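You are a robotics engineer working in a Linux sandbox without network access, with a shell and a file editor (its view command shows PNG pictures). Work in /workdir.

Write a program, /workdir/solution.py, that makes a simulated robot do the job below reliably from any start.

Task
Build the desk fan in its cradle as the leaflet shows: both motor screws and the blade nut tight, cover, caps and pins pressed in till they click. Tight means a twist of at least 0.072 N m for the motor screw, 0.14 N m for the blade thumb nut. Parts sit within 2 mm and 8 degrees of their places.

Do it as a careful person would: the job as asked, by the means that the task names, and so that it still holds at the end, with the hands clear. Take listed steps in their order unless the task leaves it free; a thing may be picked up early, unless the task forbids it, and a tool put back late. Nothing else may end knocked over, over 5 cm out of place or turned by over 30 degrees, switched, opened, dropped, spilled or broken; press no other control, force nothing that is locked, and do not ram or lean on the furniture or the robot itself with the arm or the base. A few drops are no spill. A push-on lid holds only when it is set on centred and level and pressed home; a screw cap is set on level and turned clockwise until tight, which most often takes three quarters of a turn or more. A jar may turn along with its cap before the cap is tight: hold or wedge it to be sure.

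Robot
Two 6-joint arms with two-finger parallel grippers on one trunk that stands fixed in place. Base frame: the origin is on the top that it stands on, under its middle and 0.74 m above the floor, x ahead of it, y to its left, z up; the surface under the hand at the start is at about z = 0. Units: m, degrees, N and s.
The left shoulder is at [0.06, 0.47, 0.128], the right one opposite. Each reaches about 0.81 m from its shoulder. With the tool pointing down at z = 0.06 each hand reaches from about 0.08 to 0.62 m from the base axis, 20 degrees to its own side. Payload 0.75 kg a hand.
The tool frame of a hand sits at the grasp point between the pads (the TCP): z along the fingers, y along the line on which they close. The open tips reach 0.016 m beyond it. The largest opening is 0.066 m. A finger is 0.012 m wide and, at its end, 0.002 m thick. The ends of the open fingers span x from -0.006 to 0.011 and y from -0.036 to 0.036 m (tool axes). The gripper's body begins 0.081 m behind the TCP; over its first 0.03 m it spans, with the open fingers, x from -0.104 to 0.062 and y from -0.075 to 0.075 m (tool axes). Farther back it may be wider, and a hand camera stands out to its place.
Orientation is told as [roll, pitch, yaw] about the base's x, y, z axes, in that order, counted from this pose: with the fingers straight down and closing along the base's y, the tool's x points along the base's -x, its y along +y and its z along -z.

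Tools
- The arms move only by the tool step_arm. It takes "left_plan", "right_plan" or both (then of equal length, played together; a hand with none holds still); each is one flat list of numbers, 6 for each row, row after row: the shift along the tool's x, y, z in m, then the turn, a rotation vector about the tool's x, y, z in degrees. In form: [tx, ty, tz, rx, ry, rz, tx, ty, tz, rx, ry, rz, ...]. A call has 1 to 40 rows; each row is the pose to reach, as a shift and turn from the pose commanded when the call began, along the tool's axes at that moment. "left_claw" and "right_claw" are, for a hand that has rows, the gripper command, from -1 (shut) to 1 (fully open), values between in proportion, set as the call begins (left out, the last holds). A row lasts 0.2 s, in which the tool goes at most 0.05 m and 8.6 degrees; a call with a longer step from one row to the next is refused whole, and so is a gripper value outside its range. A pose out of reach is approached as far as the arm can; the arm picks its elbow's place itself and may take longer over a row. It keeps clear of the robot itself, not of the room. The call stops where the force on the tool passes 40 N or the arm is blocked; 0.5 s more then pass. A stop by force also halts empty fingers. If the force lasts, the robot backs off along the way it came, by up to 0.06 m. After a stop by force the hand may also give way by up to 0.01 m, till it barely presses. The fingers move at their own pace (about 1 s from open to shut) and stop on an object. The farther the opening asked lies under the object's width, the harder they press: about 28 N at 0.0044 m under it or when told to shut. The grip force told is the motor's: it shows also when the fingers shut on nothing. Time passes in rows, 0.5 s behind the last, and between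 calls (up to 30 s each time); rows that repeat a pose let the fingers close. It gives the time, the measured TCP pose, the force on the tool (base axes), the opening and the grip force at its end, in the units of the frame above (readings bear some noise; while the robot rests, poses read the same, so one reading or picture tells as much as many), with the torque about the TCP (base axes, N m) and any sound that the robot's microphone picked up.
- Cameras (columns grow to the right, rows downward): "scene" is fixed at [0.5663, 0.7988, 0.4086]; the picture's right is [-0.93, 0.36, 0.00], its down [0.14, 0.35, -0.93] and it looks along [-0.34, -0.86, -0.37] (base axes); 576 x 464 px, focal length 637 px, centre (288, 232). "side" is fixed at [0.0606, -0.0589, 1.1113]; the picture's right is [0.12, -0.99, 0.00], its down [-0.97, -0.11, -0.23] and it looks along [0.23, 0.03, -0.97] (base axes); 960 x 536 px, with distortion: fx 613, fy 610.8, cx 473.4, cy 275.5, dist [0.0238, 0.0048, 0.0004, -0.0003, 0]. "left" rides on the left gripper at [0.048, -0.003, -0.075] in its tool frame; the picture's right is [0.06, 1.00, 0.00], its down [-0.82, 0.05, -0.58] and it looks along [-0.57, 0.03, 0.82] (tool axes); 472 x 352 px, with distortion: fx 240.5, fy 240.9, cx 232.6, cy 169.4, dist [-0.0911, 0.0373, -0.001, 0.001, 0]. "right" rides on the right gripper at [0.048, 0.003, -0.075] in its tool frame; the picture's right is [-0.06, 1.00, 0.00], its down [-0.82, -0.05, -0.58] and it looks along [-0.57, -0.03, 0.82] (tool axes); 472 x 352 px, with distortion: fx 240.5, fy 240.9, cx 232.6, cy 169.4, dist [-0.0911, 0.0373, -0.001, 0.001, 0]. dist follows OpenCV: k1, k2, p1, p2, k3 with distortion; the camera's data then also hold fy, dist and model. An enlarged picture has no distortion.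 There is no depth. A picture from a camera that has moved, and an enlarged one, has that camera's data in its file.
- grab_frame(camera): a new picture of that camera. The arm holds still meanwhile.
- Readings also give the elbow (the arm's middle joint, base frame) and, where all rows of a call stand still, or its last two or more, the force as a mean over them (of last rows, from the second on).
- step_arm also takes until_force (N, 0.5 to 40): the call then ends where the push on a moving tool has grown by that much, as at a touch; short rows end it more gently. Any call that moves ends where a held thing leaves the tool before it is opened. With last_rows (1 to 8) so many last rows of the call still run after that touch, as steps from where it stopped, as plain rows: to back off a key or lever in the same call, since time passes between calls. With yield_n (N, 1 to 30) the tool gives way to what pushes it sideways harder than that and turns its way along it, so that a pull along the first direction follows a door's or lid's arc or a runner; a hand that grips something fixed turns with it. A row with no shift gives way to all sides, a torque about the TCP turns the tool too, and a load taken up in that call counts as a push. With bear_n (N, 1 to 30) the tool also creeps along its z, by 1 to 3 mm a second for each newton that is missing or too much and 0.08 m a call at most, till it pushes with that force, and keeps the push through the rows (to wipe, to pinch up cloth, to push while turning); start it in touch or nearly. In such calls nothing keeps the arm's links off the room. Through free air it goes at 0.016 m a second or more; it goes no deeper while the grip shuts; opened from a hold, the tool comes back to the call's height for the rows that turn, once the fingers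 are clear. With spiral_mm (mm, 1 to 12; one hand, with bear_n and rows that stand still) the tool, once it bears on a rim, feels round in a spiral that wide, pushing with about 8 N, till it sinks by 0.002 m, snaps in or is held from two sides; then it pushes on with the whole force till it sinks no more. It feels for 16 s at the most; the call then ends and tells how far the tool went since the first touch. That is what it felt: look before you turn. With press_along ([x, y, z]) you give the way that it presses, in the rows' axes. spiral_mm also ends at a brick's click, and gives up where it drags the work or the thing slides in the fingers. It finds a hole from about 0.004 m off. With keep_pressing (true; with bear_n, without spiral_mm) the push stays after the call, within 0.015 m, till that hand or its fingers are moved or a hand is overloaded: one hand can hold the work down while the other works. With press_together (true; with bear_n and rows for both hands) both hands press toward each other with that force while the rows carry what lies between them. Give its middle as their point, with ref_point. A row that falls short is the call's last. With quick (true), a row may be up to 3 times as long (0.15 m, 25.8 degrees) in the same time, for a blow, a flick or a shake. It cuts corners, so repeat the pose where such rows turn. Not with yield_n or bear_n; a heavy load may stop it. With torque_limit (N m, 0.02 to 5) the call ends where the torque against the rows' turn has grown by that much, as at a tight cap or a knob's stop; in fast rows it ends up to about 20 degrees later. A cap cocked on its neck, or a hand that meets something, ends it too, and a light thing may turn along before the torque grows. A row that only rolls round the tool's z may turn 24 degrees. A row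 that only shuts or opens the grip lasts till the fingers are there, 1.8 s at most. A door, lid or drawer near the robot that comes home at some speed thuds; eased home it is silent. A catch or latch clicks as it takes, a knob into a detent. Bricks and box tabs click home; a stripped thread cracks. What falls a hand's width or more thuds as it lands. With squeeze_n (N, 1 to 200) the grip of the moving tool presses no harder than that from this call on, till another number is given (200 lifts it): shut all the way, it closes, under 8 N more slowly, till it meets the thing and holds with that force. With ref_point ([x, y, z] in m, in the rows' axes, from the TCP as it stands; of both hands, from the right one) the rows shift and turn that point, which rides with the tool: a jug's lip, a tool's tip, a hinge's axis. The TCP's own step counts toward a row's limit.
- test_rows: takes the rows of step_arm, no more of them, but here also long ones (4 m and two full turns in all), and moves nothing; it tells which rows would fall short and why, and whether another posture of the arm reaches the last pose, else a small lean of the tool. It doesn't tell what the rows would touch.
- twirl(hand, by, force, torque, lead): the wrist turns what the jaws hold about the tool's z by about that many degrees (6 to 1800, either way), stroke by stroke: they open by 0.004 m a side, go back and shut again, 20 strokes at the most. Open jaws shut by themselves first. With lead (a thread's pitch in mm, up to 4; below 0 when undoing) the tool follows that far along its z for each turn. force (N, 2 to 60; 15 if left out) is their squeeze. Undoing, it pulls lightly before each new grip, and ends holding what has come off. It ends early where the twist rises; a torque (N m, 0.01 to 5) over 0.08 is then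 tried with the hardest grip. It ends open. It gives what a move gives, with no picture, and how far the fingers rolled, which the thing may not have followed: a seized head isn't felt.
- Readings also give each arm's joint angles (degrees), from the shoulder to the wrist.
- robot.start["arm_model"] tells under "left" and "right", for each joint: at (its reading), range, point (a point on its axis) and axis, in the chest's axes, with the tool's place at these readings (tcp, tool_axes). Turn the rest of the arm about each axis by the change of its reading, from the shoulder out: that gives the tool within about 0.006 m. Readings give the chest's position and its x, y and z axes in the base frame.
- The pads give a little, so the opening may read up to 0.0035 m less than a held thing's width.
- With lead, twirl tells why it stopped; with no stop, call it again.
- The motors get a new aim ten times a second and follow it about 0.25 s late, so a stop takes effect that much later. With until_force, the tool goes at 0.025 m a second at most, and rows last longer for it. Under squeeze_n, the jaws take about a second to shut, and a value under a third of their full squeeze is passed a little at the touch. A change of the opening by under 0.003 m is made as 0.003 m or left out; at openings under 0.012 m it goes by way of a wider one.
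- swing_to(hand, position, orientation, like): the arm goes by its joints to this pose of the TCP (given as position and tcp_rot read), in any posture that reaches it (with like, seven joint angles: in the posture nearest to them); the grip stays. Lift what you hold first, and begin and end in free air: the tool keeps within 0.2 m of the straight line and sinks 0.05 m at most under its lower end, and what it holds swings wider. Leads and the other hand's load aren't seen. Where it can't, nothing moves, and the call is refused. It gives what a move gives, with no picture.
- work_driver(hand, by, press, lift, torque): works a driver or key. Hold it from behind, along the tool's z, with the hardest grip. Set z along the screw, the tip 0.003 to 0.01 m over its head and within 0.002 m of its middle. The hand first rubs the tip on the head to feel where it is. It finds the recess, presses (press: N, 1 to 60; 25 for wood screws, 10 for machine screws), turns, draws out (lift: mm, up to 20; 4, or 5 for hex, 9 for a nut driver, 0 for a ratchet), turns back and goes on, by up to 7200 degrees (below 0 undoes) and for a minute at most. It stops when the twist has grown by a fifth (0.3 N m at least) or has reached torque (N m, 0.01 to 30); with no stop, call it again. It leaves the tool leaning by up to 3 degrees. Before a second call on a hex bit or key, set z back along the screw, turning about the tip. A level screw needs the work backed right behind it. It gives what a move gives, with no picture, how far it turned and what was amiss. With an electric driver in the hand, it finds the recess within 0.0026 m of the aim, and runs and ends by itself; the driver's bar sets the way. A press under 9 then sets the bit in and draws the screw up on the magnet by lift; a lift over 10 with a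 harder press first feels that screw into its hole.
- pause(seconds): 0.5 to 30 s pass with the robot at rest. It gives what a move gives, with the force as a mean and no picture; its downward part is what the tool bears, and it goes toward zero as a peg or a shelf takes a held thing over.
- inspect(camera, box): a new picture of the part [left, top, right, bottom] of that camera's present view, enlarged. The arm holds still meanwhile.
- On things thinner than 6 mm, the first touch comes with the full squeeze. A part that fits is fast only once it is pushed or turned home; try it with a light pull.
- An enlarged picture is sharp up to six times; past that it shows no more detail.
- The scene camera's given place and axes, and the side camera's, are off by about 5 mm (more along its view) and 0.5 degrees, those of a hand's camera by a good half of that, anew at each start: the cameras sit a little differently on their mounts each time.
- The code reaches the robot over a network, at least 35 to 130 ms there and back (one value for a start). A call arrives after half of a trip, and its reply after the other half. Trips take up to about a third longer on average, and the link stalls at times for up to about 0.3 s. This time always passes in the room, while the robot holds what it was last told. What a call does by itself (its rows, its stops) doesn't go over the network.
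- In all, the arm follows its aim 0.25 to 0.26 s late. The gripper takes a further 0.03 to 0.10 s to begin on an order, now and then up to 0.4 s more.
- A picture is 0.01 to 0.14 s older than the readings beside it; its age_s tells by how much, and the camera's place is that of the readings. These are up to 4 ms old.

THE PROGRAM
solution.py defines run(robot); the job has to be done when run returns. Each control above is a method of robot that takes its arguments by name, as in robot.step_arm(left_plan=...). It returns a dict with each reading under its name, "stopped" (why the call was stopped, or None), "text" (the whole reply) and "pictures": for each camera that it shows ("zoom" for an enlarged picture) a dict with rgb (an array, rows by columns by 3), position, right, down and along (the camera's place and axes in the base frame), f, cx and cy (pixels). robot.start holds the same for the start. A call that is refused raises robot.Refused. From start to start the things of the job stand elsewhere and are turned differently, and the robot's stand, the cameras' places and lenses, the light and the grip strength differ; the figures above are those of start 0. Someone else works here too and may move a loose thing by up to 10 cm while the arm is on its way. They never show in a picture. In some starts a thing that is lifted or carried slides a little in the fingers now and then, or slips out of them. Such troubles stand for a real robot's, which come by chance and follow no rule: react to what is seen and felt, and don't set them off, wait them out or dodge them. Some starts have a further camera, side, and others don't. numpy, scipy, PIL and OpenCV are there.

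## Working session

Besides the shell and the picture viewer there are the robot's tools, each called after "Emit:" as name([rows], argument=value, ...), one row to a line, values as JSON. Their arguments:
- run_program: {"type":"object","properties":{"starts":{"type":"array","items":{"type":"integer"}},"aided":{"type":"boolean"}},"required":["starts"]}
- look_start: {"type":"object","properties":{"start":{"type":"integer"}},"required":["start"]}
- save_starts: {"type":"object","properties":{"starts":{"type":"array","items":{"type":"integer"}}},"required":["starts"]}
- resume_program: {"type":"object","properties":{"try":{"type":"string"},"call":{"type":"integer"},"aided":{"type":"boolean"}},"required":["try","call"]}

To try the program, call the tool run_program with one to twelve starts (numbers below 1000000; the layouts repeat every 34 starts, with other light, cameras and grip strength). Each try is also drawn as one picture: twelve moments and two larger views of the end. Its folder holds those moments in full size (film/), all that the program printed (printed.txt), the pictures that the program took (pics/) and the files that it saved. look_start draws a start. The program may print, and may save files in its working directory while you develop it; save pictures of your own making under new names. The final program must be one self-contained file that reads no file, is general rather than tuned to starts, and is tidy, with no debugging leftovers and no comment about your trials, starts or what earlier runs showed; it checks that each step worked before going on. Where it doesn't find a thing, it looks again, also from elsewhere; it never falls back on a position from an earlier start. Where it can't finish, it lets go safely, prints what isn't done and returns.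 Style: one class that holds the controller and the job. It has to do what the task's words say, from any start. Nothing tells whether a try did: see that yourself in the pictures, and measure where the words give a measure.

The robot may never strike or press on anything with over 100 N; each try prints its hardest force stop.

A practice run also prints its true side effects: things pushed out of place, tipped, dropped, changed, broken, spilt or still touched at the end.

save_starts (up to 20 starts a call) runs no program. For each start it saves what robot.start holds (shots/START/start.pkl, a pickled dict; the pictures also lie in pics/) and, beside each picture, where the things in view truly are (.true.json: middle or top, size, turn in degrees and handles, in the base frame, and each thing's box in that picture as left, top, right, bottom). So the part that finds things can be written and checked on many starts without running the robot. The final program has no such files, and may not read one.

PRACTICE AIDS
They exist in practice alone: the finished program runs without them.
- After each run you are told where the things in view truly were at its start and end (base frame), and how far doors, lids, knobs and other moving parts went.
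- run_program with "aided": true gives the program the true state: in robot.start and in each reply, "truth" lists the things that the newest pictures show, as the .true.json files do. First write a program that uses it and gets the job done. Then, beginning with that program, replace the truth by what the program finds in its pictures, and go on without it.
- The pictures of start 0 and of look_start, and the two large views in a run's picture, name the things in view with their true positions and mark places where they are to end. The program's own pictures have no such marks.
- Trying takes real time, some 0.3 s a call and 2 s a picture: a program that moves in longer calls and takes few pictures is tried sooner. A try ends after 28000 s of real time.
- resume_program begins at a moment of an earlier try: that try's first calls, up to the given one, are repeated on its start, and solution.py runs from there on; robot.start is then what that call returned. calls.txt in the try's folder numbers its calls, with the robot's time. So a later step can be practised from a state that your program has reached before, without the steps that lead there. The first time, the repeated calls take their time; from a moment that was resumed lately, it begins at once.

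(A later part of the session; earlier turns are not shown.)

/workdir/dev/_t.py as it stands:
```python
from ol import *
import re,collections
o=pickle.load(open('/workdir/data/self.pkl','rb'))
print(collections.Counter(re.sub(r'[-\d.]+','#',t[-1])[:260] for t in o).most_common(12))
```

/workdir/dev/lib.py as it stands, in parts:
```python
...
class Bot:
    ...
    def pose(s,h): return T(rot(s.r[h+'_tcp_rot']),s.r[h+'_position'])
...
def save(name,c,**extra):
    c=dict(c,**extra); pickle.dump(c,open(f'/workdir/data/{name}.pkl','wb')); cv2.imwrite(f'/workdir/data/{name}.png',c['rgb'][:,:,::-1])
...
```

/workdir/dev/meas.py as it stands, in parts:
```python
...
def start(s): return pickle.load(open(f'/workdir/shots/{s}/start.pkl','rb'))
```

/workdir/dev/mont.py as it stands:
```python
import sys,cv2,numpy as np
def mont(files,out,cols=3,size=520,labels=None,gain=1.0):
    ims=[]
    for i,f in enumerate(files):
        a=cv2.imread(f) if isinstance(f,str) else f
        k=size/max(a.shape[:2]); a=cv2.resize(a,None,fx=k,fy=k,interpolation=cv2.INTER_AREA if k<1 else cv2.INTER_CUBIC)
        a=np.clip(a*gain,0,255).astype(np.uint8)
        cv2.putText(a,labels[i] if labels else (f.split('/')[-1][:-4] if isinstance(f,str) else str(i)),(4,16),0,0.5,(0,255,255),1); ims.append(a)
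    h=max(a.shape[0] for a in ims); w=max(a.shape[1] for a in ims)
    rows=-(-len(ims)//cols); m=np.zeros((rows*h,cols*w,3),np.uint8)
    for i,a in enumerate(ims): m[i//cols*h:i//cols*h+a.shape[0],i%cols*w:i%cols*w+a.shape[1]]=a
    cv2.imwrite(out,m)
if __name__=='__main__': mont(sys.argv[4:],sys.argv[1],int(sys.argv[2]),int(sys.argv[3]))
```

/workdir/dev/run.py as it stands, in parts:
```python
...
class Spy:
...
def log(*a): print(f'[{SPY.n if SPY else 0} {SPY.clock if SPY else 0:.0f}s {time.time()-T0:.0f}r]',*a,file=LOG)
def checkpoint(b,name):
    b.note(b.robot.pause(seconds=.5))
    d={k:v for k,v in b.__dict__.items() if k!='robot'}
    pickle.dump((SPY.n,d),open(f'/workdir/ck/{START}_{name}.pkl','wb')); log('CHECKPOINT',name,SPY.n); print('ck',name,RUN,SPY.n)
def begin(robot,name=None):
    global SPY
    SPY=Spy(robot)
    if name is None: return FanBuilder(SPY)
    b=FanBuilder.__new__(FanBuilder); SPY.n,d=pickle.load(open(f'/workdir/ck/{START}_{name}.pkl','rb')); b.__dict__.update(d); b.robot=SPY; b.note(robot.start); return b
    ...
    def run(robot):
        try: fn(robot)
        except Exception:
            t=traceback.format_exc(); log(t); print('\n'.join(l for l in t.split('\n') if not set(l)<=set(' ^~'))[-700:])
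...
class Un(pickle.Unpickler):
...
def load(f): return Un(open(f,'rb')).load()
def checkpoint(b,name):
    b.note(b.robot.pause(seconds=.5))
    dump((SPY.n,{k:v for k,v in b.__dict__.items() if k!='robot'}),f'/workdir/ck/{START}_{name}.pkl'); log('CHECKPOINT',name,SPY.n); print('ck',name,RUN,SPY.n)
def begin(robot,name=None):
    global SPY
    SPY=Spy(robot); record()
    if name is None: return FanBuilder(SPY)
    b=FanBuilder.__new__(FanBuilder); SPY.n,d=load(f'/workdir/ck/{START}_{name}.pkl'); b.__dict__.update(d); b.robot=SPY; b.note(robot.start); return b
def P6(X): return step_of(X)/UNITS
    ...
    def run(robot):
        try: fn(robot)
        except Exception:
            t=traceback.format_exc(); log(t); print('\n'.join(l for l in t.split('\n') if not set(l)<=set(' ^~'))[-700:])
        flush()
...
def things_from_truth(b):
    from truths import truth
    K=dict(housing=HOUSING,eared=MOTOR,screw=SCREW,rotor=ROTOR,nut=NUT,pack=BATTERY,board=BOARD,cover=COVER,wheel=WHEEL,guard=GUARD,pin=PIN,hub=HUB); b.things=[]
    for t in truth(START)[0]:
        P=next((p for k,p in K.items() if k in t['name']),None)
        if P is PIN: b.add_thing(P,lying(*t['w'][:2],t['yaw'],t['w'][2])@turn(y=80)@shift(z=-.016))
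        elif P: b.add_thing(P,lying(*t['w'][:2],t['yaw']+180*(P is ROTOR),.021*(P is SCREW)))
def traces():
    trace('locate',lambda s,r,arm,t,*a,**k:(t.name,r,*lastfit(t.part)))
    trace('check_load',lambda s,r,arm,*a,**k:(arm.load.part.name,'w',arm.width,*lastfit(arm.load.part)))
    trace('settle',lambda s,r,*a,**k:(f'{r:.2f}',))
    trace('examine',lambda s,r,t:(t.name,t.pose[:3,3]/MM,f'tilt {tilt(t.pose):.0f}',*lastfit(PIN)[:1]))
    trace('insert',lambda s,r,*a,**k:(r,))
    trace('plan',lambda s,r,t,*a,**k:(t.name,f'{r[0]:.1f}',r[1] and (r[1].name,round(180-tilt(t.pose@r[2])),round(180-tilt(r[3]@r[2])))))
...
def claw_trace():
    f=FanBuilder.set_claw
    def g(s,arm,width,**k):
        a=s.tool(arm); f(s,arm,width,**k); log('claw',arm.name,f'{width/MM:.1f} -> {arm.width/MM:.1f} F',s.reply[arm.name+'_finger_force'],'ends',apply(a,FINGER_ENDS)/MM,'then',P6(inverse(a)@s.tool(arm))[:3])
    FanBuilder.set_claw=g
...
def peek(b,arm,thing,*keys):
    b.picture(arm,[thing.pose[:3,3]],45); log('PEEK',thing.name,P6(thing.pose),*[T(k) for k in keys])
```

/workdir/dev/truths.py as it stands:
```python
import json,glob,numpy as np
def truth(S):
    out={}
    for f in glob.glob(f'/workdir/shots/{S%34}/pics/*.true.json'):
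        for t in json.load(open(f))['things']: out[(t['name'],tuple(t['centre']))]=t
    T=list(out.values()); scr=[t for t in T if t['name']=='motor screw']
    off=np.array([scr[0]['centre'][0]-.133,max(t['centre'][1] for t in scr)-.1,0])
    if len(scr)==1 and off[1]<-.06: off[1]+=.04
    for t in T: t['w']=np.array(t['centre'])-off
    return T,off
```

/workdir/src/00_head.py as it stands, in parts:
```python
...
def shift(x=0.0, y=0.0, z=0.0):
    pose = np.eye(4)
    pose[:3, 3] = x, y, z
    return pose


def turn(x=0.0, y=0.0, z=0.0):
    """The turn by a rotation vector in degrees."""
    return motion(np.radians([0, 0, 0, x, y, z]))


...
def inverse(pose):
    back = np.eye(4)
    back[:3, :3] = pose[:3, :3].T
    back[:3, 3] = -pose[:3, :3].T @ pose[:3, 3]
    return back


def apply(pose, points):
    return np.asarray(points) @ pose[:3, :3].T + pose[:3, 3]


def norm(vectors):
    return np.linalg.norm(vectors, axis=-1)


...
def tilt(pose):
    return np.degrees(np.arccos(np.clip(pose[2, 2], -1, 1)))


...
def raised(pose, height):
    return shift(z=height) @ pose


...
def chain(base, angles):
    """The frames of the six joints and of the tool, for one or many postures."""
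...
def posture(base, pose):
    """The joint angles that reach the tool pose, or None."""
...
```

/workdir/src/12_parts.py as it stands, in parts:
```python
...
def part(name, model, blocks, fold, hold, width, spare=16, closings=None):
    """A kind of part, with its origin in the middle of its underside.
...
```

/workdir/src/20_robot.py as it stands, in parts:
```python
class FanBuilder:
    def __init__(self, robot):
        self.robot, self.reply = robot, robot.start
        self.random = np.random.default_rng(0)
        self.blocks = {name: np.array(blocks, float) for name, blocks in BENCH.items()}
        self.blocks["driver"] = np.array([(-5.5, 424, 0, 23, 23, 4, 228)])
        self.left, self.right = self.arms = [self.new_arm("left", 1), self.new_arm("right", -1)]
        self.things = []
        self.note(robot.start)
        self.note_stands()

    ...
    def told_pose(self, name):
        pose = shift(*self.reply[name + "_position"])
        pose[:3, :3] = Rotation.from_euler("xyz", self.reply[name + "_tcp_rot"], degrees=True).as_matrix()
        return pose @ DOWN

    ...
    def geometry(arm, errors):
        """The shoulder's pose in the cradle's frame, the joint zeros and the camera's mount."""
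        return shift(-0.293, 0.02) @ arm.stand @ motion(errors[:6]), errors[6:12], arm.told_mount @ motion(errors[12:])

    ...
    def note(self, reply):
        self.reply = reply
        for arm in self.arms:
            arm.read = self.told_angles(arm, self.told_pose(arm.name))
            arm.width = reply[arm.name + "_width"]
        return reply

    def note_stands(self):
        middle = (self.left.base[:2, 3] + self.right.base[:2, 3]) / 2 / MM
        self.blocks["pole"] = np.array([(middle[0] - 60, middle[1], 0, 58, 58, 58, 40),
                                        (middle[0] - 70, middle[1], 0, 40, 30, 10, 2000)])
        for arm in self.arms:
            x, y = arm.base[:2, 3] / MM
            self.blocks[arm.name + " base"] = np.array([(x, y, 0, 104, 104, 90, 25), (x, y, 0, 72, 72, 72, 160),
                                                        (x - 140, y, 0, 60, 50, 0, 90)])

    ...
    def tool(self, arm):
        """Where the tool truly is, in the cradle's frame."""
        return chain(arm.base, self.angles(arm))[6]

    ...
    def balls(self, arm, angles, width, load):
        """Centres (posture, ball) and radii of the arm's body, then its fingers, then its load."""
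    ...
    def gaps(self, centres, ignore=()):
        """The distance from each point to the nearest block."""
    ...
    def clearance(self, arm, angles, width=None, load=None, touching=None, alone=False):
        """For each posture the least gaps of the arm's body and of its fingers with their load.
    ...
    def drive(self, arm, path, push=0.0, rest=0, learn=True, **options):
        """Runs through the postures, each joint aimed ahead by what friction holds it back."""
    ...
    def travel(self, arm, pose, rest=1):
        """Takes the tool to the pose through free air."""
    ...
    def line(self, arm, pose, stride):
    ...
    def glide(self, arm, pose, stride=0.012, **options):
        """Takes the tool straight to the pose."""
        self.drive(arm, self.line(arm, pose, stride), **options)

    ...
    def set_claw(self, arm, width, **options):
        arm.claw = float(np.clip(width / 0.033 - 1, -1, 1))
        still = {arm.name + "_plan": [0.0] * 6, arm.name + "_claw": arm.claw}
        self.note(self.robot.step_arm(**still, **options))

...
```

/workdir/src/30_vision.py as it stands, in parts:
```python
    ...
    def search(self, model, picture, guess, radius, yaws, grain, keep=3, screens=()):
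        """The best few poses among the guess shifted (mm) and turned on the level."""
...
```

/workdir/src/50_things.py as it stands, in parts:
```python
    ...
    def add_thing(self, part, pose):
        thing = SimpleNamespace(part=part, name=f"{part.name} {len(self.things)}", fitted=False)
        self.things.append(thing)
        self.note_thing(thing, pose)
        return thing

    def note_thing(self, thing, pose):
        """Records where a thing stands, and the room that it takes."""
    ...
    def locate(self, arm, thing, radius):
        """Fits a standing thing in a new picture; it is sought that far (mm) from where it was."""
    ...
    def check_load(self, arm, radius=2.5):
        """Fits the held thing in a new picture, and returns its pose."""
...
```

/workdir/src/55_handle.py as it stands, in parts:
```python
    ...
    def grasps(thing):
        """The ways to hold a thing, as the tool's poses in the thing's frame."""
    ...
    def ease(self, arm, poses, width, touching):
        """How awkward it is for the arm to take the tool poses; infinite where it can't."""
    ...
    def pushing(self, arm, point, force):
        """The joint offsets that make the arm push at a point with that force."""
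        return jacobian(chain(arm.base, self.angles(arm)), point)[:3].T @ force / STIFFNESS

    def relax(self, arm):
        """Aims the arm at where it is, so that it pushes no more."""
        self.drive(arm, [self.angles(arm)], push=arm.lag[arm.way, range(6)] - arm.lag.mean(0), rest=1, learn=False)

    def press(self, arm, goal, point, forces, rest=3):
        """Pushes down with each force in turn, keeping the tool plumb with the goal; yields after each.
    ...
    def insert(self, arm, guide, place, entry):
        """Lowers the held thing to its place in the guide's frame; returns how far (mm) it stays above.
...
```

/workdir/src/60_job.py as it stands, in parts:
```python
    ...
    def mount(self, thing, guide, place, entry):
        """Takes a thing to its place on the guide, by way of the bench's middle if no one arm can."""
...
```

```bash
cd /workdir; dev/py <<'E'
import re,collections
o=pickle.load(open('/workdir/data/self.pkl','rb'))
b=ck('5_board'); arm=b.right
D=[]
for az,r,z,yaw,lean,q,t in o:
    if 'at its end' in t: continue
    bad='body' in t; s=float(re.search(r'short by ([\d.]+)',t).group(1)) if bad else 0
    F=chain(arm.stand,q); 
    body,fing=b.clearance(arm,q,.066,None,[t.name for t in b.things]+list(b.blocks),True)
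    D.append((bad,s,az,r,z,yaw,*lean,*(q/DEG),body[0]*1e3,norm(F[4,:2,3]-arm.stand[:2,3]),F[4,2,3]))
D=np.array(D); np.save('/workdir/data/selfD.npy',D)
im=np.full((700,1500,3),255,np.uint8)
def sc(k,x,y,xr,yr,lab):
    ox=(k%3)*500; oy=(k//3)*350
    for d,a,c in zip(D,x,y):
        cv2.circle(im,(int(ox+20+(a-xr[0])/(xr[1]-xr[0])*460),int(oy+330-(c-yr[0])/(yr[1]-yr[0])*310)),3,(0,0,255) if d[0] else (0,160,0),-1)
    cv2.putText(im,f'{lab} x{xr} y{yr}',(ox+10,oy+14),0,.45,(0,0,0)); cv2.rectangle(im,(ox+20,oy+20),(ox+480,oy+330),(0,0,0))
sc(0,D[:,3],D[:,4],(.06,.23),(0,.15),'r,z')
sc(1,D[:,3],D[:,5],(.06,.23),(-180,180),'r,yaw')
sc(2,D[:,15],D[:,5],(.03,.28),(-180,180),'wrist r,yaw')
sc(3,D[:,14],D[:,3],(-60,80),(.06,.23),'my clearance,r')
sc(4,D[:,10],D[:,9],(100,170),(-60,30),'elbow,lift')
sc(5,D[:,15],D[:,16],(.03,.28),(.15,.36),'wrist r,z')
cv2.imwrite('/workdir/v/a.png',im)
E
```

```text
Traceback (most recent call last):
  File "/workdir/dev/_t.py", line 10, in <module>
    body,fing=b.clearance(arm,q,.066,None,[t.name for t in b.things]+list(b.blocks),True)
              ~~~~~~~~~~~^^^^^^^^^^^^^^^^^^^^^^^^^^^^^^^^^^^^^^^^^^^^^^^^^^^^^^^^^^^^^^^^
  File "fan", line 503, in clearance
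    tips = self.gaps(centres[:, count:], touching or ())
  File "fan", line 485, in gaps
    blocks = np.vstack([blocks for name, blocks in self.blocks.items() if name not in ignore])
ValueError: need at least one array to concatenate
```

View /workdir/v/a.png

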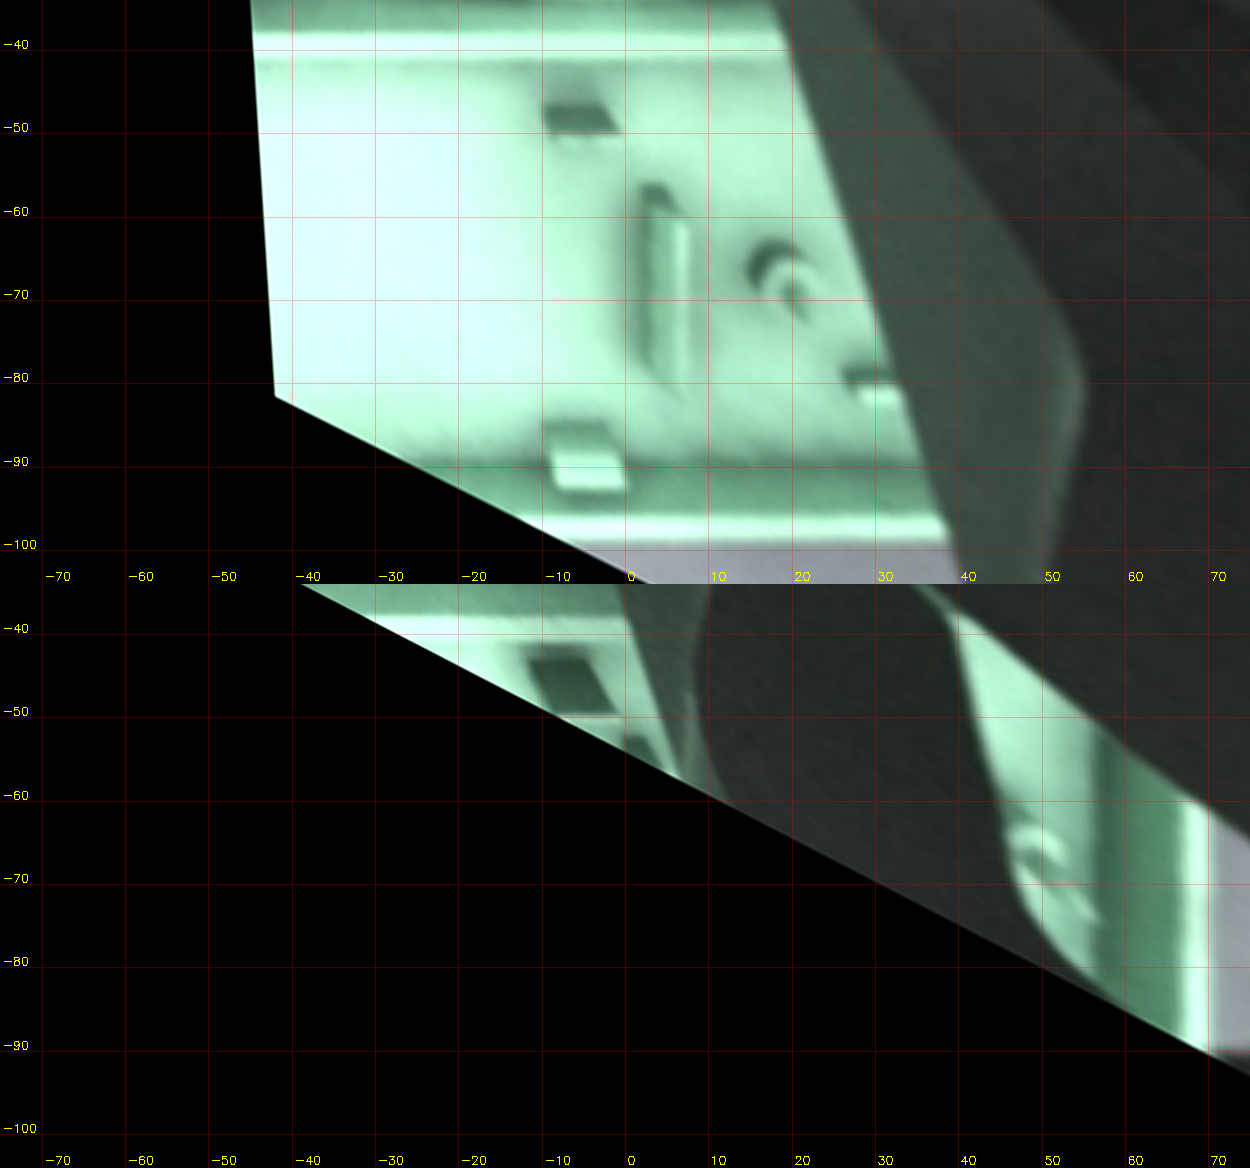

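```bash
cd /workdir; sed -i 's/\[t.name for t in b.things\]+list(b.blocks)/[t.name for t in b.things]/' dev/_t.py; sed -i 's/^D=\[\]/D=[]; b.blocks={k:v for k,v in b.blocks.items() if "base" in k}/' dev/_t.py; cd dev; python3 _t.py && python3 -c "
import cv2; a=cv2.imread('/workdir/v/a.png'); cv2.imwrite('/workdir/v/a.png',cv2.resize(a,None,fx=.8,fy=.8,interpolation=3))"
```

```text
(no output)
```

View /workdir/v/a.png

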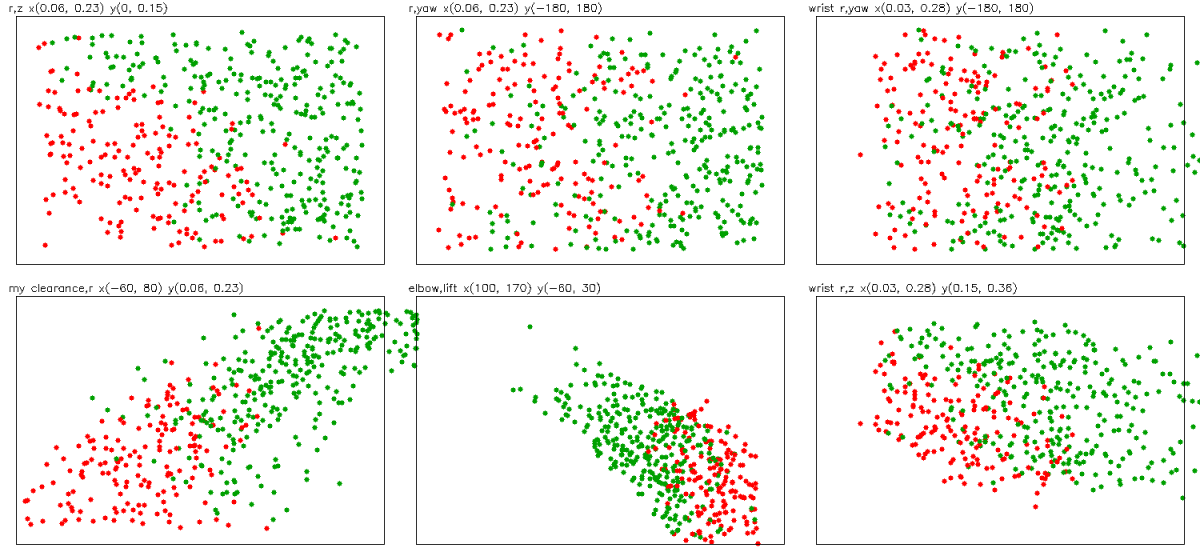

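```bash
cd /workdir; dev/py <<'E'
from scipy.optimize import minimize
D=np.load('/workdir/data/selfD.npy'); b=ck('5_board'); arm=b.right; arm.base=shift(0,0,.128)
C,R=b.balls(arm,D[:,8:14]*DEG,.066,None); C=C[:,11:]/MM; R=R[11:]/MM; y=D[:,0]
nb=len(BODY)-11
def dist(blocks):
    b.blocks={'a':np.array(blocks,float)}; return b.gaps(C*MM)/MM-R
def loss(p,make):
    d=dist(make(p)).min(1); return np.log1p(np.exp(np.where(y>0,d,-d)/2)).mean()
for name,make,p0 in (('box',lambda p:[(0,0,0,p[0],p[1],p[2],p[3])],[110,110,30,90]),
   ('box+cyl',lambda p:[(0,0,0,p[0],p[1],p[2],p[3]),(0,0,0,p[4],p[4],p[4],p[5])],[120,120,30,80,70,160]),
   ('2box+cyl',lambda p:[(0,0,0,p[0],p[1],p[2],p[3]),(0,0,0,p[4],p[4],p[4],p[5]),(0,0,0,p[6],p[6],p[7],p[8])],[120,120,30,40,70,160,100,50,90])):
    best=min((minimize(loss,np.array(p0)*np.random.uniform(.8,1.2,len(p0)),args=(make,),method='Nelder-Mead',options=dict(maxfev=700)) for _ in range(3)),key=lambda r:r.fun)
    d=dist(make(best.x)); dm=d.min(1); print(name,best.fun,best.x,'wrong',((dm<0)!=(y>0)).sum(),'worst red',np.sort(dm[y>0])[-5:],'worst green',np.sort(dm[y==0])[:5])
    near=np.abs(dm)<6; print(np.bincount(d.argmin(1)[near]))
E
```

```text
box 0.1861992029123874 [96.07 79.37 44.43 91.56] wrong 27 worst red [ 9.39 12.6  19.72 19.96 24.34] worst green [-7.81 -5.62 -4.28 -4.11 -3.9 ]
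[0 0 1 0 0 0 0 1 0 0 0 0 0 2 6 0 0 1 0 0 0 0 0 4 0 3 0 0 1 1 0 0 1 0 1 0 0 2 0 0 0 2 0 5 1 0 3 3 1 5 0 0 0 1 0 0 0 0 1 1 0 1 1 0 1 0 0 0 6 1 4]
box+cyl 0.09095003762044905 [100.13  81.02  48.87  85.43  30.89 159.98] wrong 18 worst red [0.99 1.33 3.2  3.56 8.96] worst green [-7.17 -6.75 -4.65 -3.64 -3.41]
[0 0 1 0 0 0 0 0 0 0 0 0 0 1 5 0 0 2 0 0 0 0 0 4 0 6 1 0 1 1 0 0 0 0 2 0 0 0 2 0 1 0 1 6 1 0 4 3 0 4 1 0 1 0 0 0 0 0 2 1 0 1 0 1 0 2 0 1 9 1 1]
2box+cyl 0.11001003999811437 [105.09  86.33  30.01  37.55  30.22 163.54  98.94  78.42  85.64] wrong 22 worst red [ 1.89  3.32  4.21  6.34 11.86] worst green [-10.84  -6.2   -5.56  -4.24  -3.23]
[0 0 2 0 0 0 0 0 0 0 0 0 0 1 3 0 0 1 0 0 0 0 0 3 1 3 1 0 0 1 0 1 0 0 1 0 0 2 2 0 1 1 0 5 0 0 2 3 0 5 1 0 1 1 0 0 1 1 1 1 0 2 1 1 0 2 0 1 5 1 3]
```

```bash
cd /workdir; python3 - <<'E'
import re
p='src/20_robot.py'; s=open(p).read()
s=s.replace("""np.array([(x, y, 0, 104, 104, 90, 25), (x, y, 0, 72, 72, 72, 160),
                                                        (x - 140, y, 0, 60, 50, 0, 90)])""","""np.array([(x, y, 0, 104, 104, 90, 25), (x, y, 0, 72, 72, 72, 160),
                                                        (x, y, 0, 102, 83, 49, 86), (x - 140, y, 0, 60, 50, 0, 90)])""")
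s=s.replace("""        self.blocks["driver"] = np.array([(-5.5, 424, 0, 23, 23, 4, 228)])
""","").replace("""        self.things = []
""","""        self.things = []
        self.add_thing(DRIVER, shift(-0.0045, 0.424, 0.006))
""")
open(p,'w').write(s)
p='dev/truths.py'; s=open(p).read()
s=s.replace("    off=np.array([scr[0]","    if not scr: scr=[dict(centre=[.45,.055,0]),0][:1]*2\n    off=np.array([scr[0]")
open(p,'w').write(s)
p='dev/run.py'; s=open(p).read()
s=s.replace("hub=HUB); b.things=[]","hub=HUB); b.things=b.things[:1]")
open(p,'w').write(s)
E
cat >> dev/ol.py <<'E'
def world(S):
    """an offline builder on a saved start, with the things from the truth"""
    from truths import truth
    st=pickle.load(open(f'/workdir/shots/{S}/start.pkl','rb')); b=FanBuilder(SimpleNamespace(start=st)); off=truth(S)[1]
    for a in b.arms:
        a.errors[:2]=-off[:2]-(-.293,.02); a.base,a.zeros,a.mount=b.geometry(a,a.errors); a.read=PARKED*(a.side,1,1,1,1,1)
    b.note_stands(); run.START=S; things_from_truth(b); return b
E
dev/py <<'E'
for S in range(24):
    b=world(S); out=[]
    for t in b.things[1:]:
        best=[]
        for arm in b.arms:
            c=np.inf
            for g in b.grasps(t):
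                X=t.pose@g
                if norm(X[:2,3]-arm.base[:2,3])>.75: break
                c=min(c,b.ease(arm,[X,X@shift(z=-.05),raised(X,.025)],t.part.width+t.part.spare,[t.name]))
                if c<1: break
            best.append(c)
        if min(best)>3: out.append(f'{t.name} {min(best):.1f} at {np.round(t.pose[:2,3]/MM)} r {min(norm(t.pose[:2,3]-a.base[:2,3]) for a in b.arms)/MM:.0f}')
    print(S,len(b.things),np.round(b.right.base[:2,3]/MM),*out,sep=' | ')
E
```

```text
0 | 17 | [-257. -425.] | push pin 9 inf at [104. -33.] r 533 | hub cap 16 3.2 at [-123. -441.] r 135
1 | 16 | [-257. -425.] | push pin 7 inf at [ 167. -111.] r 527 | push pin 9 inf at [108.  27.] r 581 | motor screw 15 inf at [ -5. 424.] r 268
2 | 17 | [-257. -425.] | push pin 8 inf at [162. 158.] r 550 | push pin 9 inf at [ 165. -115.] r 524 | push pin 10 3.8 at [147. 217.] r 502 | motor screw 16 inf at [ -5. 424.] r 268
3 | 17 | [-207. -425.] | motor screw 16 inf at [ -5. 424.] r 222
4 | 17 | [-257. -475.] | speed board 5 3.4 at [-202. -362.] r 126
5 | 17 | [-257. -425.] | push pin 10 4.0 at [   2. -201.] r 342 | battery cover 14 inf at [-109. -487.] r 160
6 | 17 | [-257. -425.] | battery 4 3.4 at [201. 425.] r 467 | push pin 9 inf at [ 233. -301.] r 505 | push pin 12 inf at [157.  96.] r 589 | blade nut 13 inf at [281. 266.] r 593
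7 | 17 | [-257. -425.] | motor screw 16 inf at [ -5. 424.] r 268
8 | 17 | [-257. -425.] | push pin 8 inf at [132. 342.] r 426 | push pin 9 3.6 at [ 225. -237.] r 518 | push pin 10 7.0 at [161.  14.] r 606 | motor screw 16 inf at [ -5. 424.] r 268
9 | 17 | [-257. -425.] | battery 4 inf at [303. 250.] r 620 | push pin 9 inf at [86. -5.] r 542 | push pin 12 9.4 at [ 270. -279.] r 547 | blade nut 13 inf at [175. 211.] r 528 | battery cover 14 inf at [-113. -398.] r 147
10 | 17 | [-257. -425.] | rotor 3 inf at [ 250. -283.] r 527 | battery 4 inf at [175. 401.] r 447 | push pin 9 inf at [148. -90.] r 526 | hub cap 15 3.6 at [-129. -395.] r 131 | motor screw 16 inf at [ -3. 428.] r 268
11 | 17 | [-207. -475.] | push pin 9 5.6 at [-79. -63.] r 431 | push pin 11 inf at [105.   7.] r 554 | motor screw 16 inf at [ -5. 424.] r 206
12 | 17 | [-257. -425.] | push pin 9 inf at [ 162. -290.] r 440
13 | 17 | [-257. -425.] | push pin 9 inf at [-104.   83.] r 458 | push pin 11 inf at [-106.  -27.] r 425 | motor screw 16 inf at [ -5. 424.] r 268
14 | 17 | [-257. -425.] | push pin 9 13.6 at [ 174. -226.] r 475
15 | 17 | [-257. -425.] | push pin 12 inf at [  -7. -124.] r 391
16 | 17 | [-257. -475.] | push pin 12 6.7 at [-57. 111.] r 407 | battery cover 14 3.0 at [ -79. -498.] r 179
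17 | 17 | [-207. -475.] | push pin 9 3.2 at [ -67. -108.] r 393 | hub cap 16 3.1 at [-193. -341.] r 135
18 | 17 | [-257. -425.] | push pin 10 inf at [ 248. -297.] r 521 | push pin 11 inf at [ 183. -336.] r 449 | motor screw 16 inf at [ -5. 424.] r 268
19 | 17 | [-257. -425.] | push pin 12 inf at [-49. -70.] r 412
20 | 17 | [-257. -425.] | blade nut 13 inf at [162.  52.] r 624 | speed wheel cap 15 3.8 at [-142. -499.] r 137
21 | 17 | [-257. -425.] | push pin 12 5.4 at [109.  58.] r 586
22 | 17 | [-257. -425.] | push pin 10 6.1 at [ 259. -288.] r 534 | speed wheel cap 14 inf at [-151. -497.] r 128 | motor screw 16 inf at [ -5. 424.] r 268
23 | 17 | [-257. -425.] | battery 4 inf at [101. 361.] r 390 | push pin 11 6.7 at [ 159. -131.] r 509
```

```bash
cd /workdir; sed -i "s/P=next((p for k,p in K.items() if k in t\['name'\]),None)/P=next((p for k,p in K.items() if k in t['name'] and 'driver' not in t['name']),None)/" dev/run.py; dev/py <<'E'
for S,P in ((5,COVER),(9,COVER),(16,COVER),(22,WHEEL)):
    b=world(S); t=b.the(P); arm=b.right; res=[]
    for off in (-45,-30,-15,0,15,30,45) if P is COVER else (0,):
      for cl in P.closings:
        for lean in (0,10,-10,20,-20,30,-30,40,-40):
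          for side in (0,8,-8):
            X=t.pose@shift(off*MM,0,P.hold[2])@turn(z=cl)@turn(side,lean)@DOWN@shift(*-FINGER_ENDS)
            c=b.ease(arm,[X,X@shift(z=-.05),raised(X,.025)],P.width+P.spare,[t.name])
            if c<np.inf: res.append((round(c,1),off,int(cl),lean,side))
    print(S,len(res),[tuple(map(float,r)) for r in sorted(res)[:8]])
b=world(5); t=b.the(COVER); arm=b.right
for cl in (0,180):
    X=t.pose@shift(0,0,.009)@turn(z=cl)@DOWN@shift(*-FINGER_ENDS); q=posture(arm.base,X); print(cl,q/DEG if q is not None else None, q is not None and b.clearance(arm,q,.066,None,[t.name],True))
E
```

```text
5 60 [(0.7, -45.0, 0.0, -10.0, -8.0), (0.7, -45.0, 180.0, 10.0, 8.0), (0.8, -45.0, 180.0, 0.0, 8.0), (0.9, -45.0, 0.0, 0.0, -8.0), (0.9, -30.0, 180.0, 10.0, 8.0), (1.0, -30.0, 0.0, -10.0, -8.0), (1.6, -45.0, 0.0, -20.0, -8.0), (1.6, -45.0, 180.0, 20.0, 8.0)]
9 5 [(5.0, 45.0, 0.0, 30.0, 8.0), (5.0, 45.0, 180.0, -30.0, -8.0), (7.6, 45.0, 180.0, -40.0, -8.0), (11.0, 45.0, 180.0, -40.0, 0.0), (12.2, 30.0, 180.0, -40.0, -8.0)]
16 45 [(0.4, 15.0, 180.0, 0.0, 8.0), (0.5, 30.0, 180.0, 0.0, 8.0), (0.6, 0.0, 180.0, -10.0, 8.0), (0.7, -15.0, 180.0, -10.0, 8.0), (0.9, 0.0, 180.0, 0.0, 8.0), (1.0, -30.0, 0.0, 10.0, -8.0), (1.0, 15.0, 180.0, -10.0, 8.0), (1.1, 0.0, 0.0, 0.0, -8.0)]
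22 2 [(12.0, 0.0, 0.0, 40.0, 0.0), (12.9, 0.0, 180.0, -40.0, -8.0)]
0 [-23.79 -22.68 155.28   0.    47.4   96.21] (array([-0.]), array([-0.01]))
180 [-21.67 -22.5  155.15  -0.    47.35 -81.67] (array([0.01]), array([-0.01]))
```

```bash
cd /workdir; cat > solution.py <<'E'
import sys; sys.path.insert(0,'/workdir/dev')
from run import *
@guarded
def run(robot):
    b=begin(robot,'board'); arm=b.right; H=b.the(HOUSING); C=b.the(COVER); traces(); claw_trace(); b.note_stands()
    b.set_claw(arm,0)
    spot=C.pose@shift(0,0,.019)
    X=min((shift(*spot[:3,3])@turn(z=-20)@turn(y=l)@turn(z=c)@DOWN@shift(*-FINGER_ENDS) for l in (0,10,20,30) for c in range(0,360,30)),key=lambda X:b.ease(arm,[X,raised(X,.03)],0,[C.name]))
    log(b.ease(arm,[X],0,[C.name]),180-tilt(X))
    b.travel(arm,raised(X,.04),rest=2); b.locate(arm,C,10); b.glide(arm,raised(X,.003),rest=1)
    for h in b.press(arm,X,FINGER_ENDS,(2,4)): log('h',h)
    G=shift(.05,0,0)@b.tool(arm); path=b.line(arm,G,.004)
    push=b.pushing(arm,apply(G,FINGER_ENDS),(0,0,-6))
    b.drive(arm,[q+push for q in path],learn=False,rest=1); log('ends',apply(b.tool(arm),FINGER_ENDS)/MM,apply(G,FINGER_ENDS)/MM)
    b.relax(arm); b.glide(arm,raised(b.tool(arm),.04),rest=2); log(P6(C.pose)); b.note_thing(C,shift(.04)@C.pose); b.locate(arm,C,25); peek(b,arm,C,'cover')
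    arm=b.mount(C,H,shift(0,-.0705,.040),13); peek(b,arm,H,'cover','housing')
    checkpoint(b,'cover_on')
    G=raised(b.tool(arm),-.003)
    for h in b.press(arm,G,arm.load.pose[:3,3],np.linspace(4,30,10)):
        log('h',h,b.reply.get('heard'),b.reply['right_contact_force'])
        if b.reply.get('heard'): break
    b.check_load(arm); peek(b,arm,H,'cover','housing')
E
```

```text
(no output)
```

Emit:
resume_program(try="040_start5", call=502, aided=true)

```text
start 5: the program ran to its end; ended at 738 s after 7 calls; force stops 1, the hardest at 42 N; side effects: df cover is still touched; picture: runs/042_start5/film.png
truly, at the start (base frame, m): desk fan housing middle [0.185, 0.204, 0.024], turned 61.0 degrees; eared motor middle [0.203, -0.015, 0.023], turned 95.0 degrees; fan rotor middle [0.533, -0.358, 0.005], turned 110.0 degrees; battery pack middle [0.549, 0.274, 0.009], turned 50.0 degrees; speed board middle [0.397, -0.226, 0.014], turned -54.0 degrees; front guard middle [0.136, -0.197, 0.014], turned -141.0 degrees; motor screw middle [0.45, 0.055, 0.03], turned 0.0 degrees; motor screw middle [0.45, 0.015, 0.03], turned 0.0 degrees; push pin middle [0.272, -0.04, 0.013], turned -72.0 degrees; push pin middle [0.318, -0.262, 0.005], turned -94.0 degrees; push pin middle [0.453, -0.278, 0.005], turned 177.0 degrees; push pin middle [0.327, -0.295, 0.005], turned -84.0 degrees; blade thumb nut middle [0.446, 0.133, 0.007], turned 83.0 degrees; battery cover middle [0.208, -0.532, 0.01], turned -120.0 degrees; speed wheel cap middle [0.359, -0.491, 0.007], turned -148.0 degrees; hub cap middle [0.348, -0.405, 0.005], turned -113.0 degrees
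truly, at the end (base frame, m): desk fan housing middle [0.316, -0.045, 0.032], turned 0.0 degrees; eared motor middle [0.316, -0.017, 0.034], turned 0.0 degrees; fan rotor middle [0.314, -0.017, 0.043], turned 22.0 degrees; battery pack middle [0.287, -0.119, 0.055], turned 0.0 degrees; speed board middle [0.355, -0.118, 0.064], turned 0.0 degrees; front guard middle [0.136, -0.197, 0.014], turned -141.0 degrees; motor screw middle [0.45, 0.015, 0.03], turned 0.0 degrees; push pin middle [0.137, -0.046, 0.005], turned -89.0 degrees; push pin middle [0.318, -0.262, 0.005], turned -94.0 degrees; push pin middle [0.453, -0.278, 0.005], turned 177.0 degrees; push pin middle [0.327, -0.295, 0.005], turned -84.0 degrees; blade thumb nut middle [0.316, -0.017, 0.055], turned 90.0 degrees; battery cover middle [0.208, -0.532, 0.01], turned -120.0 degrees; speed wheel cap middle [0.359, -0.491, 0.007], turned -148.0 degrees; hub cap middle [0.348, -0.405, 0.005], turned -113.0 degrees; electric cross screwdriver middle [0.31, 0.382, 0.159], turned 0.0 degrees
Traceback (most recent call last):
  File "/workdir/dev/run.py", line 88, in run
    try: fn(robot)
  File "solution.py", line 14, in run
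    b.drive(arm,[q+push for q in path],learn=False,rest=1); log('ends',apply(b.tool(arm),FINGER_ENDS)/MM,apply(G,FINGER_ENDS)/MM)
  File "fan", line 596, in drive
    self.aim_at(arm, aims + aims[-1:] * rest, **options)
  File "fan", line 585, in aim_at
    self.send(arm, poses[1:], **options)
  File "fan", line 576, in send
    raise Trouble(reply["stopped"])
run.Trouble: stopped in row 5 (right hand): the force on the tool passed its limit at 42 N (the readings are from after the stop); the commanded pose is now the measured one
```

```bash
cd /workdir; dev/lg 50 | cut -c1-220
```

```text
[503 728s 0r] claw right 0.0 -> 0.0 F 25.7 ends [ 38.05 -72.13  82.84] then [-0.11  0.1  -0.91]
[503 728s 0r] 0.46019999045227095 10.000000000000028
[505 732s 2r] locate battery cover 13 True share 1.00 n 115 moved [-0.59  2.06  0.02 -0.03  0.1  -0.44]
[507 736s 3r] h 1.6645056983622744
[508 737s 3r] h 1.5654633954682549
[509 738s 4r] STOPPED step_arm stopped in row 5 (right hand): the force on the tool passed its limit at 42 N (the readings are from after the stop); the commanded pose is now the measured one
[509 738s 4r] Traceback (most recent call last):
  File "/workdir/dev/run.py", line 88, in run
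    try: fn(robot)
  File "solution.py", line 14, in run
    b.drive(arm,[q+push for q in path],learn=False,rest=1); log('ends',apply(b.tool(arm),FINGER_ENDS)/MM,apply(G,FINGER_ENDS)/MM)
  File "fan", line 596, in drive
    self.aim_at(arm, aims + aims[-1:] * rest, **options)
  File "fan", line 585, in aim_at
    self.send(arm, poses[1:], **options)
  File "fan", line 576, in send
    raise Trouble(reply["stopped"])
run.Trouble: stopped in row 5 (right hand): the force on the tool passed its limit at 42 N (the readings are from after the stop); the commanded pose is now the measured one
```

```bash
cd /workdir; python3 - <<'E'
s=open('solution.py').read()
a=s.index("    for h in b.press(arm,X"); c=s.index("    b.relax(arm); b.glide")
s=s[:a]+"""    G=shift(.05,0,0)@b.tool(arm); step=inverse(b.tool(arm))@G
    b.note(b.robot.step_arm(right_plan=[0.0]*6*8,bear_n=3)); log(b.reply['text'][:300]); log('ends',apply(b.tool(arm),FINGER_ENDS)/MM)
    b.note(b.robot.step_arm(right_plan=np.ravel([np.r_[step[:3,3]*k/12,0,0,0] for k in range(1,13)]).tolist(),bear_n=3)); log(b.reply['text'][:300])
    log('ends',apply(b.tool(arm),FINGER_ENDS)/MM,apply(G,FINGER_ENDS)/MM); arm.aim=b.told_pose('right')
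    peek(b,arm,C,'cover'); return
"""+s[c:]
open('solution.py','w').write(s)
E
```

```text
(no output)
```

Emit:
resume_program(try="040_start5", call=502, aided=true)

```text
start 5: the program ran to its end; ended at 739 s after 7 calls; force stops 0; side effects: df cover is still touched; picture: runs/043_start5/film.png
truly, at the start (base frame, m): desk fan housing middle [0.185, 0.204, 0.024], turned 61.0 degrees; eared motor middle [0.203, -0.015, 0.023], turned 95.0 degrees; fan rotor middle [0.533, -0.358, 0.005], turned 110.0 degrees; battery pack middle [0.549, 0.274, 0.009], turned 50.0 degrees; speed board middle [0.397, -0.226, 0.014], turned -54.0 degrees; front guard middle [0.136, -0.197, 0.014], turned -141.0 degrees; motor screw middle [0.45, 0.055, 0.03], turned 0.0 degrees; motor screw middle [0.45, 0.015, 0.03], turned 0.0 degrees; push pin middle [0.272, -0.04, 0.013], turned -72.0 degrees; push pin middle [0.318, -0.262, 0.005], turned -94.0 degrees; push pin middle [0.453, -0.278, 0.005], turned 177.0 degrees; push pin middle [0.327, -0.295, 0.005], turned -84.0 degrees; blade thumb nut middle [0.446, 0.133, 0.007], turned 83.0 degrees; battery cover middle [0.208, -0.532, 0.01], turned -120.0 degrees; speed wheel cap middle [0.359, -0.491, 0.007], turned -148.0 degrees; hub cap middle [0.348, -0.405, 0.005], turned -113.0 degrees
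truly, at the end (base frame, m): desk fan housing middle [0.316, -0.045, 0.032], turned 0.0 degrees; eared motor middle [0.316, -0.017, 0.034], turned 0.0 degrees; fan rotor middle [0.314, -0.017, 0.043], turned 22.0 degrees; battery pack middle [0.287, -0.119, 0.055], turned 0.0 degrees; speed board middle [0.355, -0.118, 0.064], turned 0.0 degrees; front guard middle [0.136, -0.197, 0.014], turned -141.0 degrees; motor screw middle [0.45, 0.015, 0.03], turned 0.0 degrees; push pin middle [0.137, -0.046, 0.005], turned -89.0 degrees; push pin middle [0.318, -0.262, 0.005], turned -94.0 degrees; push pin middle [0.453, -0.278, 0.005], turned 177.0 degrees; push pin middle [0.327, -0.295, 0.005], turned -84.0 degrees; blade thumb nut middle [0.316, -0.017, 0.055], turned 90.0 degrees; battery cover middle [0.239, -0.536, 0.01], turned -121.0 degrees; speed wheel cap middle [0.359, -0.491, 0.007], turned -148.0 degrees; hub cap middle [0.348, -0.405, 0.005], turned -113.0 degrees; electric cross screwdriver middle [0.31, 0.382, 0.159], turned 0.0 degrees
```

```bash
cd /workdir; dev/lg 50 | cut -c1-220
```

```text
[503 728s 0r] claw right 0.0 -> 0.0 F 25.7 ends [ 38.05 -72.13  82.84] then [-0.11  0.1  -0.91]
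[503 728s 0r] 0.46019999045227095 10.000000000000028
[505 732s 2r] locate battery cover 13 True share 1.00 n 117 moved [-0.6   1.98  0.07 -0.02  0.1  -0.43]
[507 736s 4r] clock: 736.3
left_position: [0.2402, 0.2563, 0.2138]
left_tcp_rot: [1.1, -8.3, -48.6]
left_contact_force: [0.7, 0.3, -0.5]
left_mean force: [0.47, -0.85, 0.06]
left_wrist_torque: [0.0, 0.0, 0.0]
left_width: 0.0452
left_finger_force: 0.1
left_joint angles: [50.8, -20.4, 0.0, 113.9, -1.4, 78.2, 2.4]
l
[507 736s 4r] ends [-109.25 -484.66   20.62]
[508 739s 5r] clock: 739.3
left_position: [0.2402, 0.2563, 0.2138]
left_tcp_rot: [1.1, -8.3, -48.6]
left_contact_force: [0.9, -1.5, -0.1]
left_wrist_torque: [-0.02, 0.03, 0.01]
left_width: 0.0452
left_finger_force: 0.1
left_joint angles: [50.8, -20.4, 0.0, 113.9, -1.4, 78.2, 2.4]
left_elbow: [0.0292, 0.508, 0.429
[508 739s 5r] ends [ -66.75 -489.54   20.97] [ -59.63 -484.81   21.99]
[509 739s 6r] PEEK battery cover 13 [-106.99 -487.47    0.07    0.09    0.08 -120.43] [('battery cover', [-78.0, -491.0, 10.0], -121.0, 0)]
```

```bash
cd /workdir; python3 - <<'E'
s=open('solution.py').read()
s=s.replace("    peek(b,arm,C,'cover'); return\n","").replace("; log(b.reply['text'][:300])","").replace("shift(.05,0,0)","shift(.07,0,0)").replace("shift(.04)@C.pose","shift(.05)@C.pose")
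s=s.replace("b.relax(arm); b.glide","b.glide")
open('solution.py','w').write(s)
E
```

```text
(no output)
```

Emit:
resume_program(try="040_start5", call=502, aided=true)

```text
start 5: the program ran to its end; ended at 743 s after 12 calls; force stops 1, the hardest at 42 N; side effects: none; picture: runs/044_start5/film.png
truly, at the start (base frame, m): desk fan housing middle [0.185, 0.204, 0.024], turned 61.0 degrees; eared motor middle [0.203, -0.015, 0.023], turned 95.0 degrees; fan rotor middle [0.533, -0.358, 0.005], turned 110.0 degrees; battery pack middle [0.549, 0.274, 0.009], turned 50.0 degrees; speed board middle [0.397, -0.226, 0.014], turned -54.0 degrees; front guard middle [0.136, -0.197, 0.014], turned -141.0 degrees; motor screw middle [0.45, 0.055, 0.03], turned 0.0 degrees; motor screw middle [0.45, 0.015, 0.03], turned 0.0 degrees; push pin middle [0.272, -0.04, 0.013], turned -72.0 degrees; push pin middle [0.318, -0.262, 0.005], turned -94.0 degrees; push pin middle [0.453, -0.278, 0.005], turned 177.0 degrees; push pin middle [0.327, -0.295, 0.005], turned -84.0 degrees; blade thumb nut middle [0.446, 0.133, 0.007], turned 83.0 degrees; battery cover middle [0.208, -0.532, 0.01], turned -120.0 degrees; speed wheel cap middle [0.359, -0.491, 0.007], turned -148.0 degrees; hub cap middle [0.348, -0.405, 0.005], turned -113.0 degrees
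truly, at the end (base frame, m): desk fan housing middle [0.316, -0.045, 0.032], turned 0.0 degrees; eared motor middle [0.316, -0.017, 0.034], turned 0.0 degrees; fan rotor middle [0.314, -0.017, 0.043], turned 22.0 degrees; battery pack middle [0.287, -0.119, 0.055], turned 0.0 degrees; speed board middle [0.355, -0.118, 0.064], turned 0.0 degrees; front guard middle [0.136, -0.197, 0.014], turned -141.0 degrees; motor screw middle [0.45, 0.015, 0.03], turned 0.0 degrees; push pin middle [0.137, -0.046, 0.005], turned -89.0 degrees; push pin middle [0.318, -0.262, 0.005], turned -94.0 degrees; push pin middle [0.453, -0.278, 0.005], turned 177.0 degrees; push pin middle [0.327, -0.295, 0.005], turned -84.0 degrees; blade thumb nut middle [0.316, -0.017, 0.055], turned 90.0 degrees; battery cover middle [0.208, -0.532, 0.01], turned -120.0 degrees; speed wheel cap middle [0.359, -0.491, 0.007], turned -148.0 degrees; hub cap middle [0.348, -0.405, 0.005], turned -113.0 degrees; electric cross screwdriver middle [0.31, 0.382, 0.159], turned 0.0 degrees
Traceback (most recent call last):
  File "/workdir/dev/run.py", line 88, in run
    try: fn(robot)
  File "solution.py", line 16, in run
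    arm=b.mount(C,H,shift(0,-.0705,.040),13); peek(b,arm,H,'cover','housing')
  File "fan", line 1232, in mount
    self.pick(arm, thing, grasp)
  File "fan", line 1128, in pick
    raise Moved(f"the {part.name} isn't where it was")
run.Moved: the battery cover isn't where it was
```

```bash
cd /workdir; dev/lg 50 | cut -c1-220
```

```text
[503 728s 0r] claw right 0.0 -> 0.0 F 25.7 ends [ 38.05 -72.13  82.84] then [-0.11  0.1  -0.91]
[503 728s 0r] 0.46019999045227095 10.000000000000028
[505 732s 2r] locate battery cover 13 True share 1.00 n 117 moved [-0.54  2.04  0.04 -0.04  0.09 -0.44]
[507 736s 4r] ends [-109.03 -484.24   20.61]
[508 738s 4r] STOPPED step_arm stopped in row 4 (right hand): the force on the tool passed its limit at 42 N (the readings are from after the stop); the commanded pose is now the measured one
[508 738s 4r] ends [-107.52 -484.33   21.7 ] [ -39.2  -484.4    21.91]
[509 740s 5r] [-106.97 -487.55    0.04    0.06    0.1  -120.44]
[510 740s 5r] locate battery cover 13 False share 0.15 n 22 moved [-0.68 -3.23 -0.01  0.   -0.    3.06]
[511 740s 5r] PEEK battery cover 13 [ -56.97 -487.55    0.04    0.06    0.1  -120.44] [('battery cover', [-109.0, -487.0, 10.0], -120.0, 0)]
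[511 740s 5r] plan battery cover 13 0.0 ('right', 0, 0)
[512 741s 6r] claw right 66.0 -> 65.7 F 0.0 ends [-109.16 -487.62   61.14] then [ 0.33 -0.2  -0.79]
[514 743s 7r] locate battery cover 13 False share 0.06 n 14 moved [ 0.4  -0.23  0.38 -0.02 -0.    0.86]
[514 743s 7r] Traceback (most recent call last):
  File "/workdir/dev/run.py", line 88, in run
    try: fn(robot)
  File "solution.py", line 16, in run
    arm=b.mount(C,H,shift(0,-.0705,.040),13); peek(b,arm,H,'cover','housing')
  File "fan", line 1232, in mount
    self.pick(arm, thing, grasp)
  File "fan", line 1128, in pick
    raise Moved(f"the {part.name} isn't where it was")
run.Moved: the battery cover isn't where it was
```

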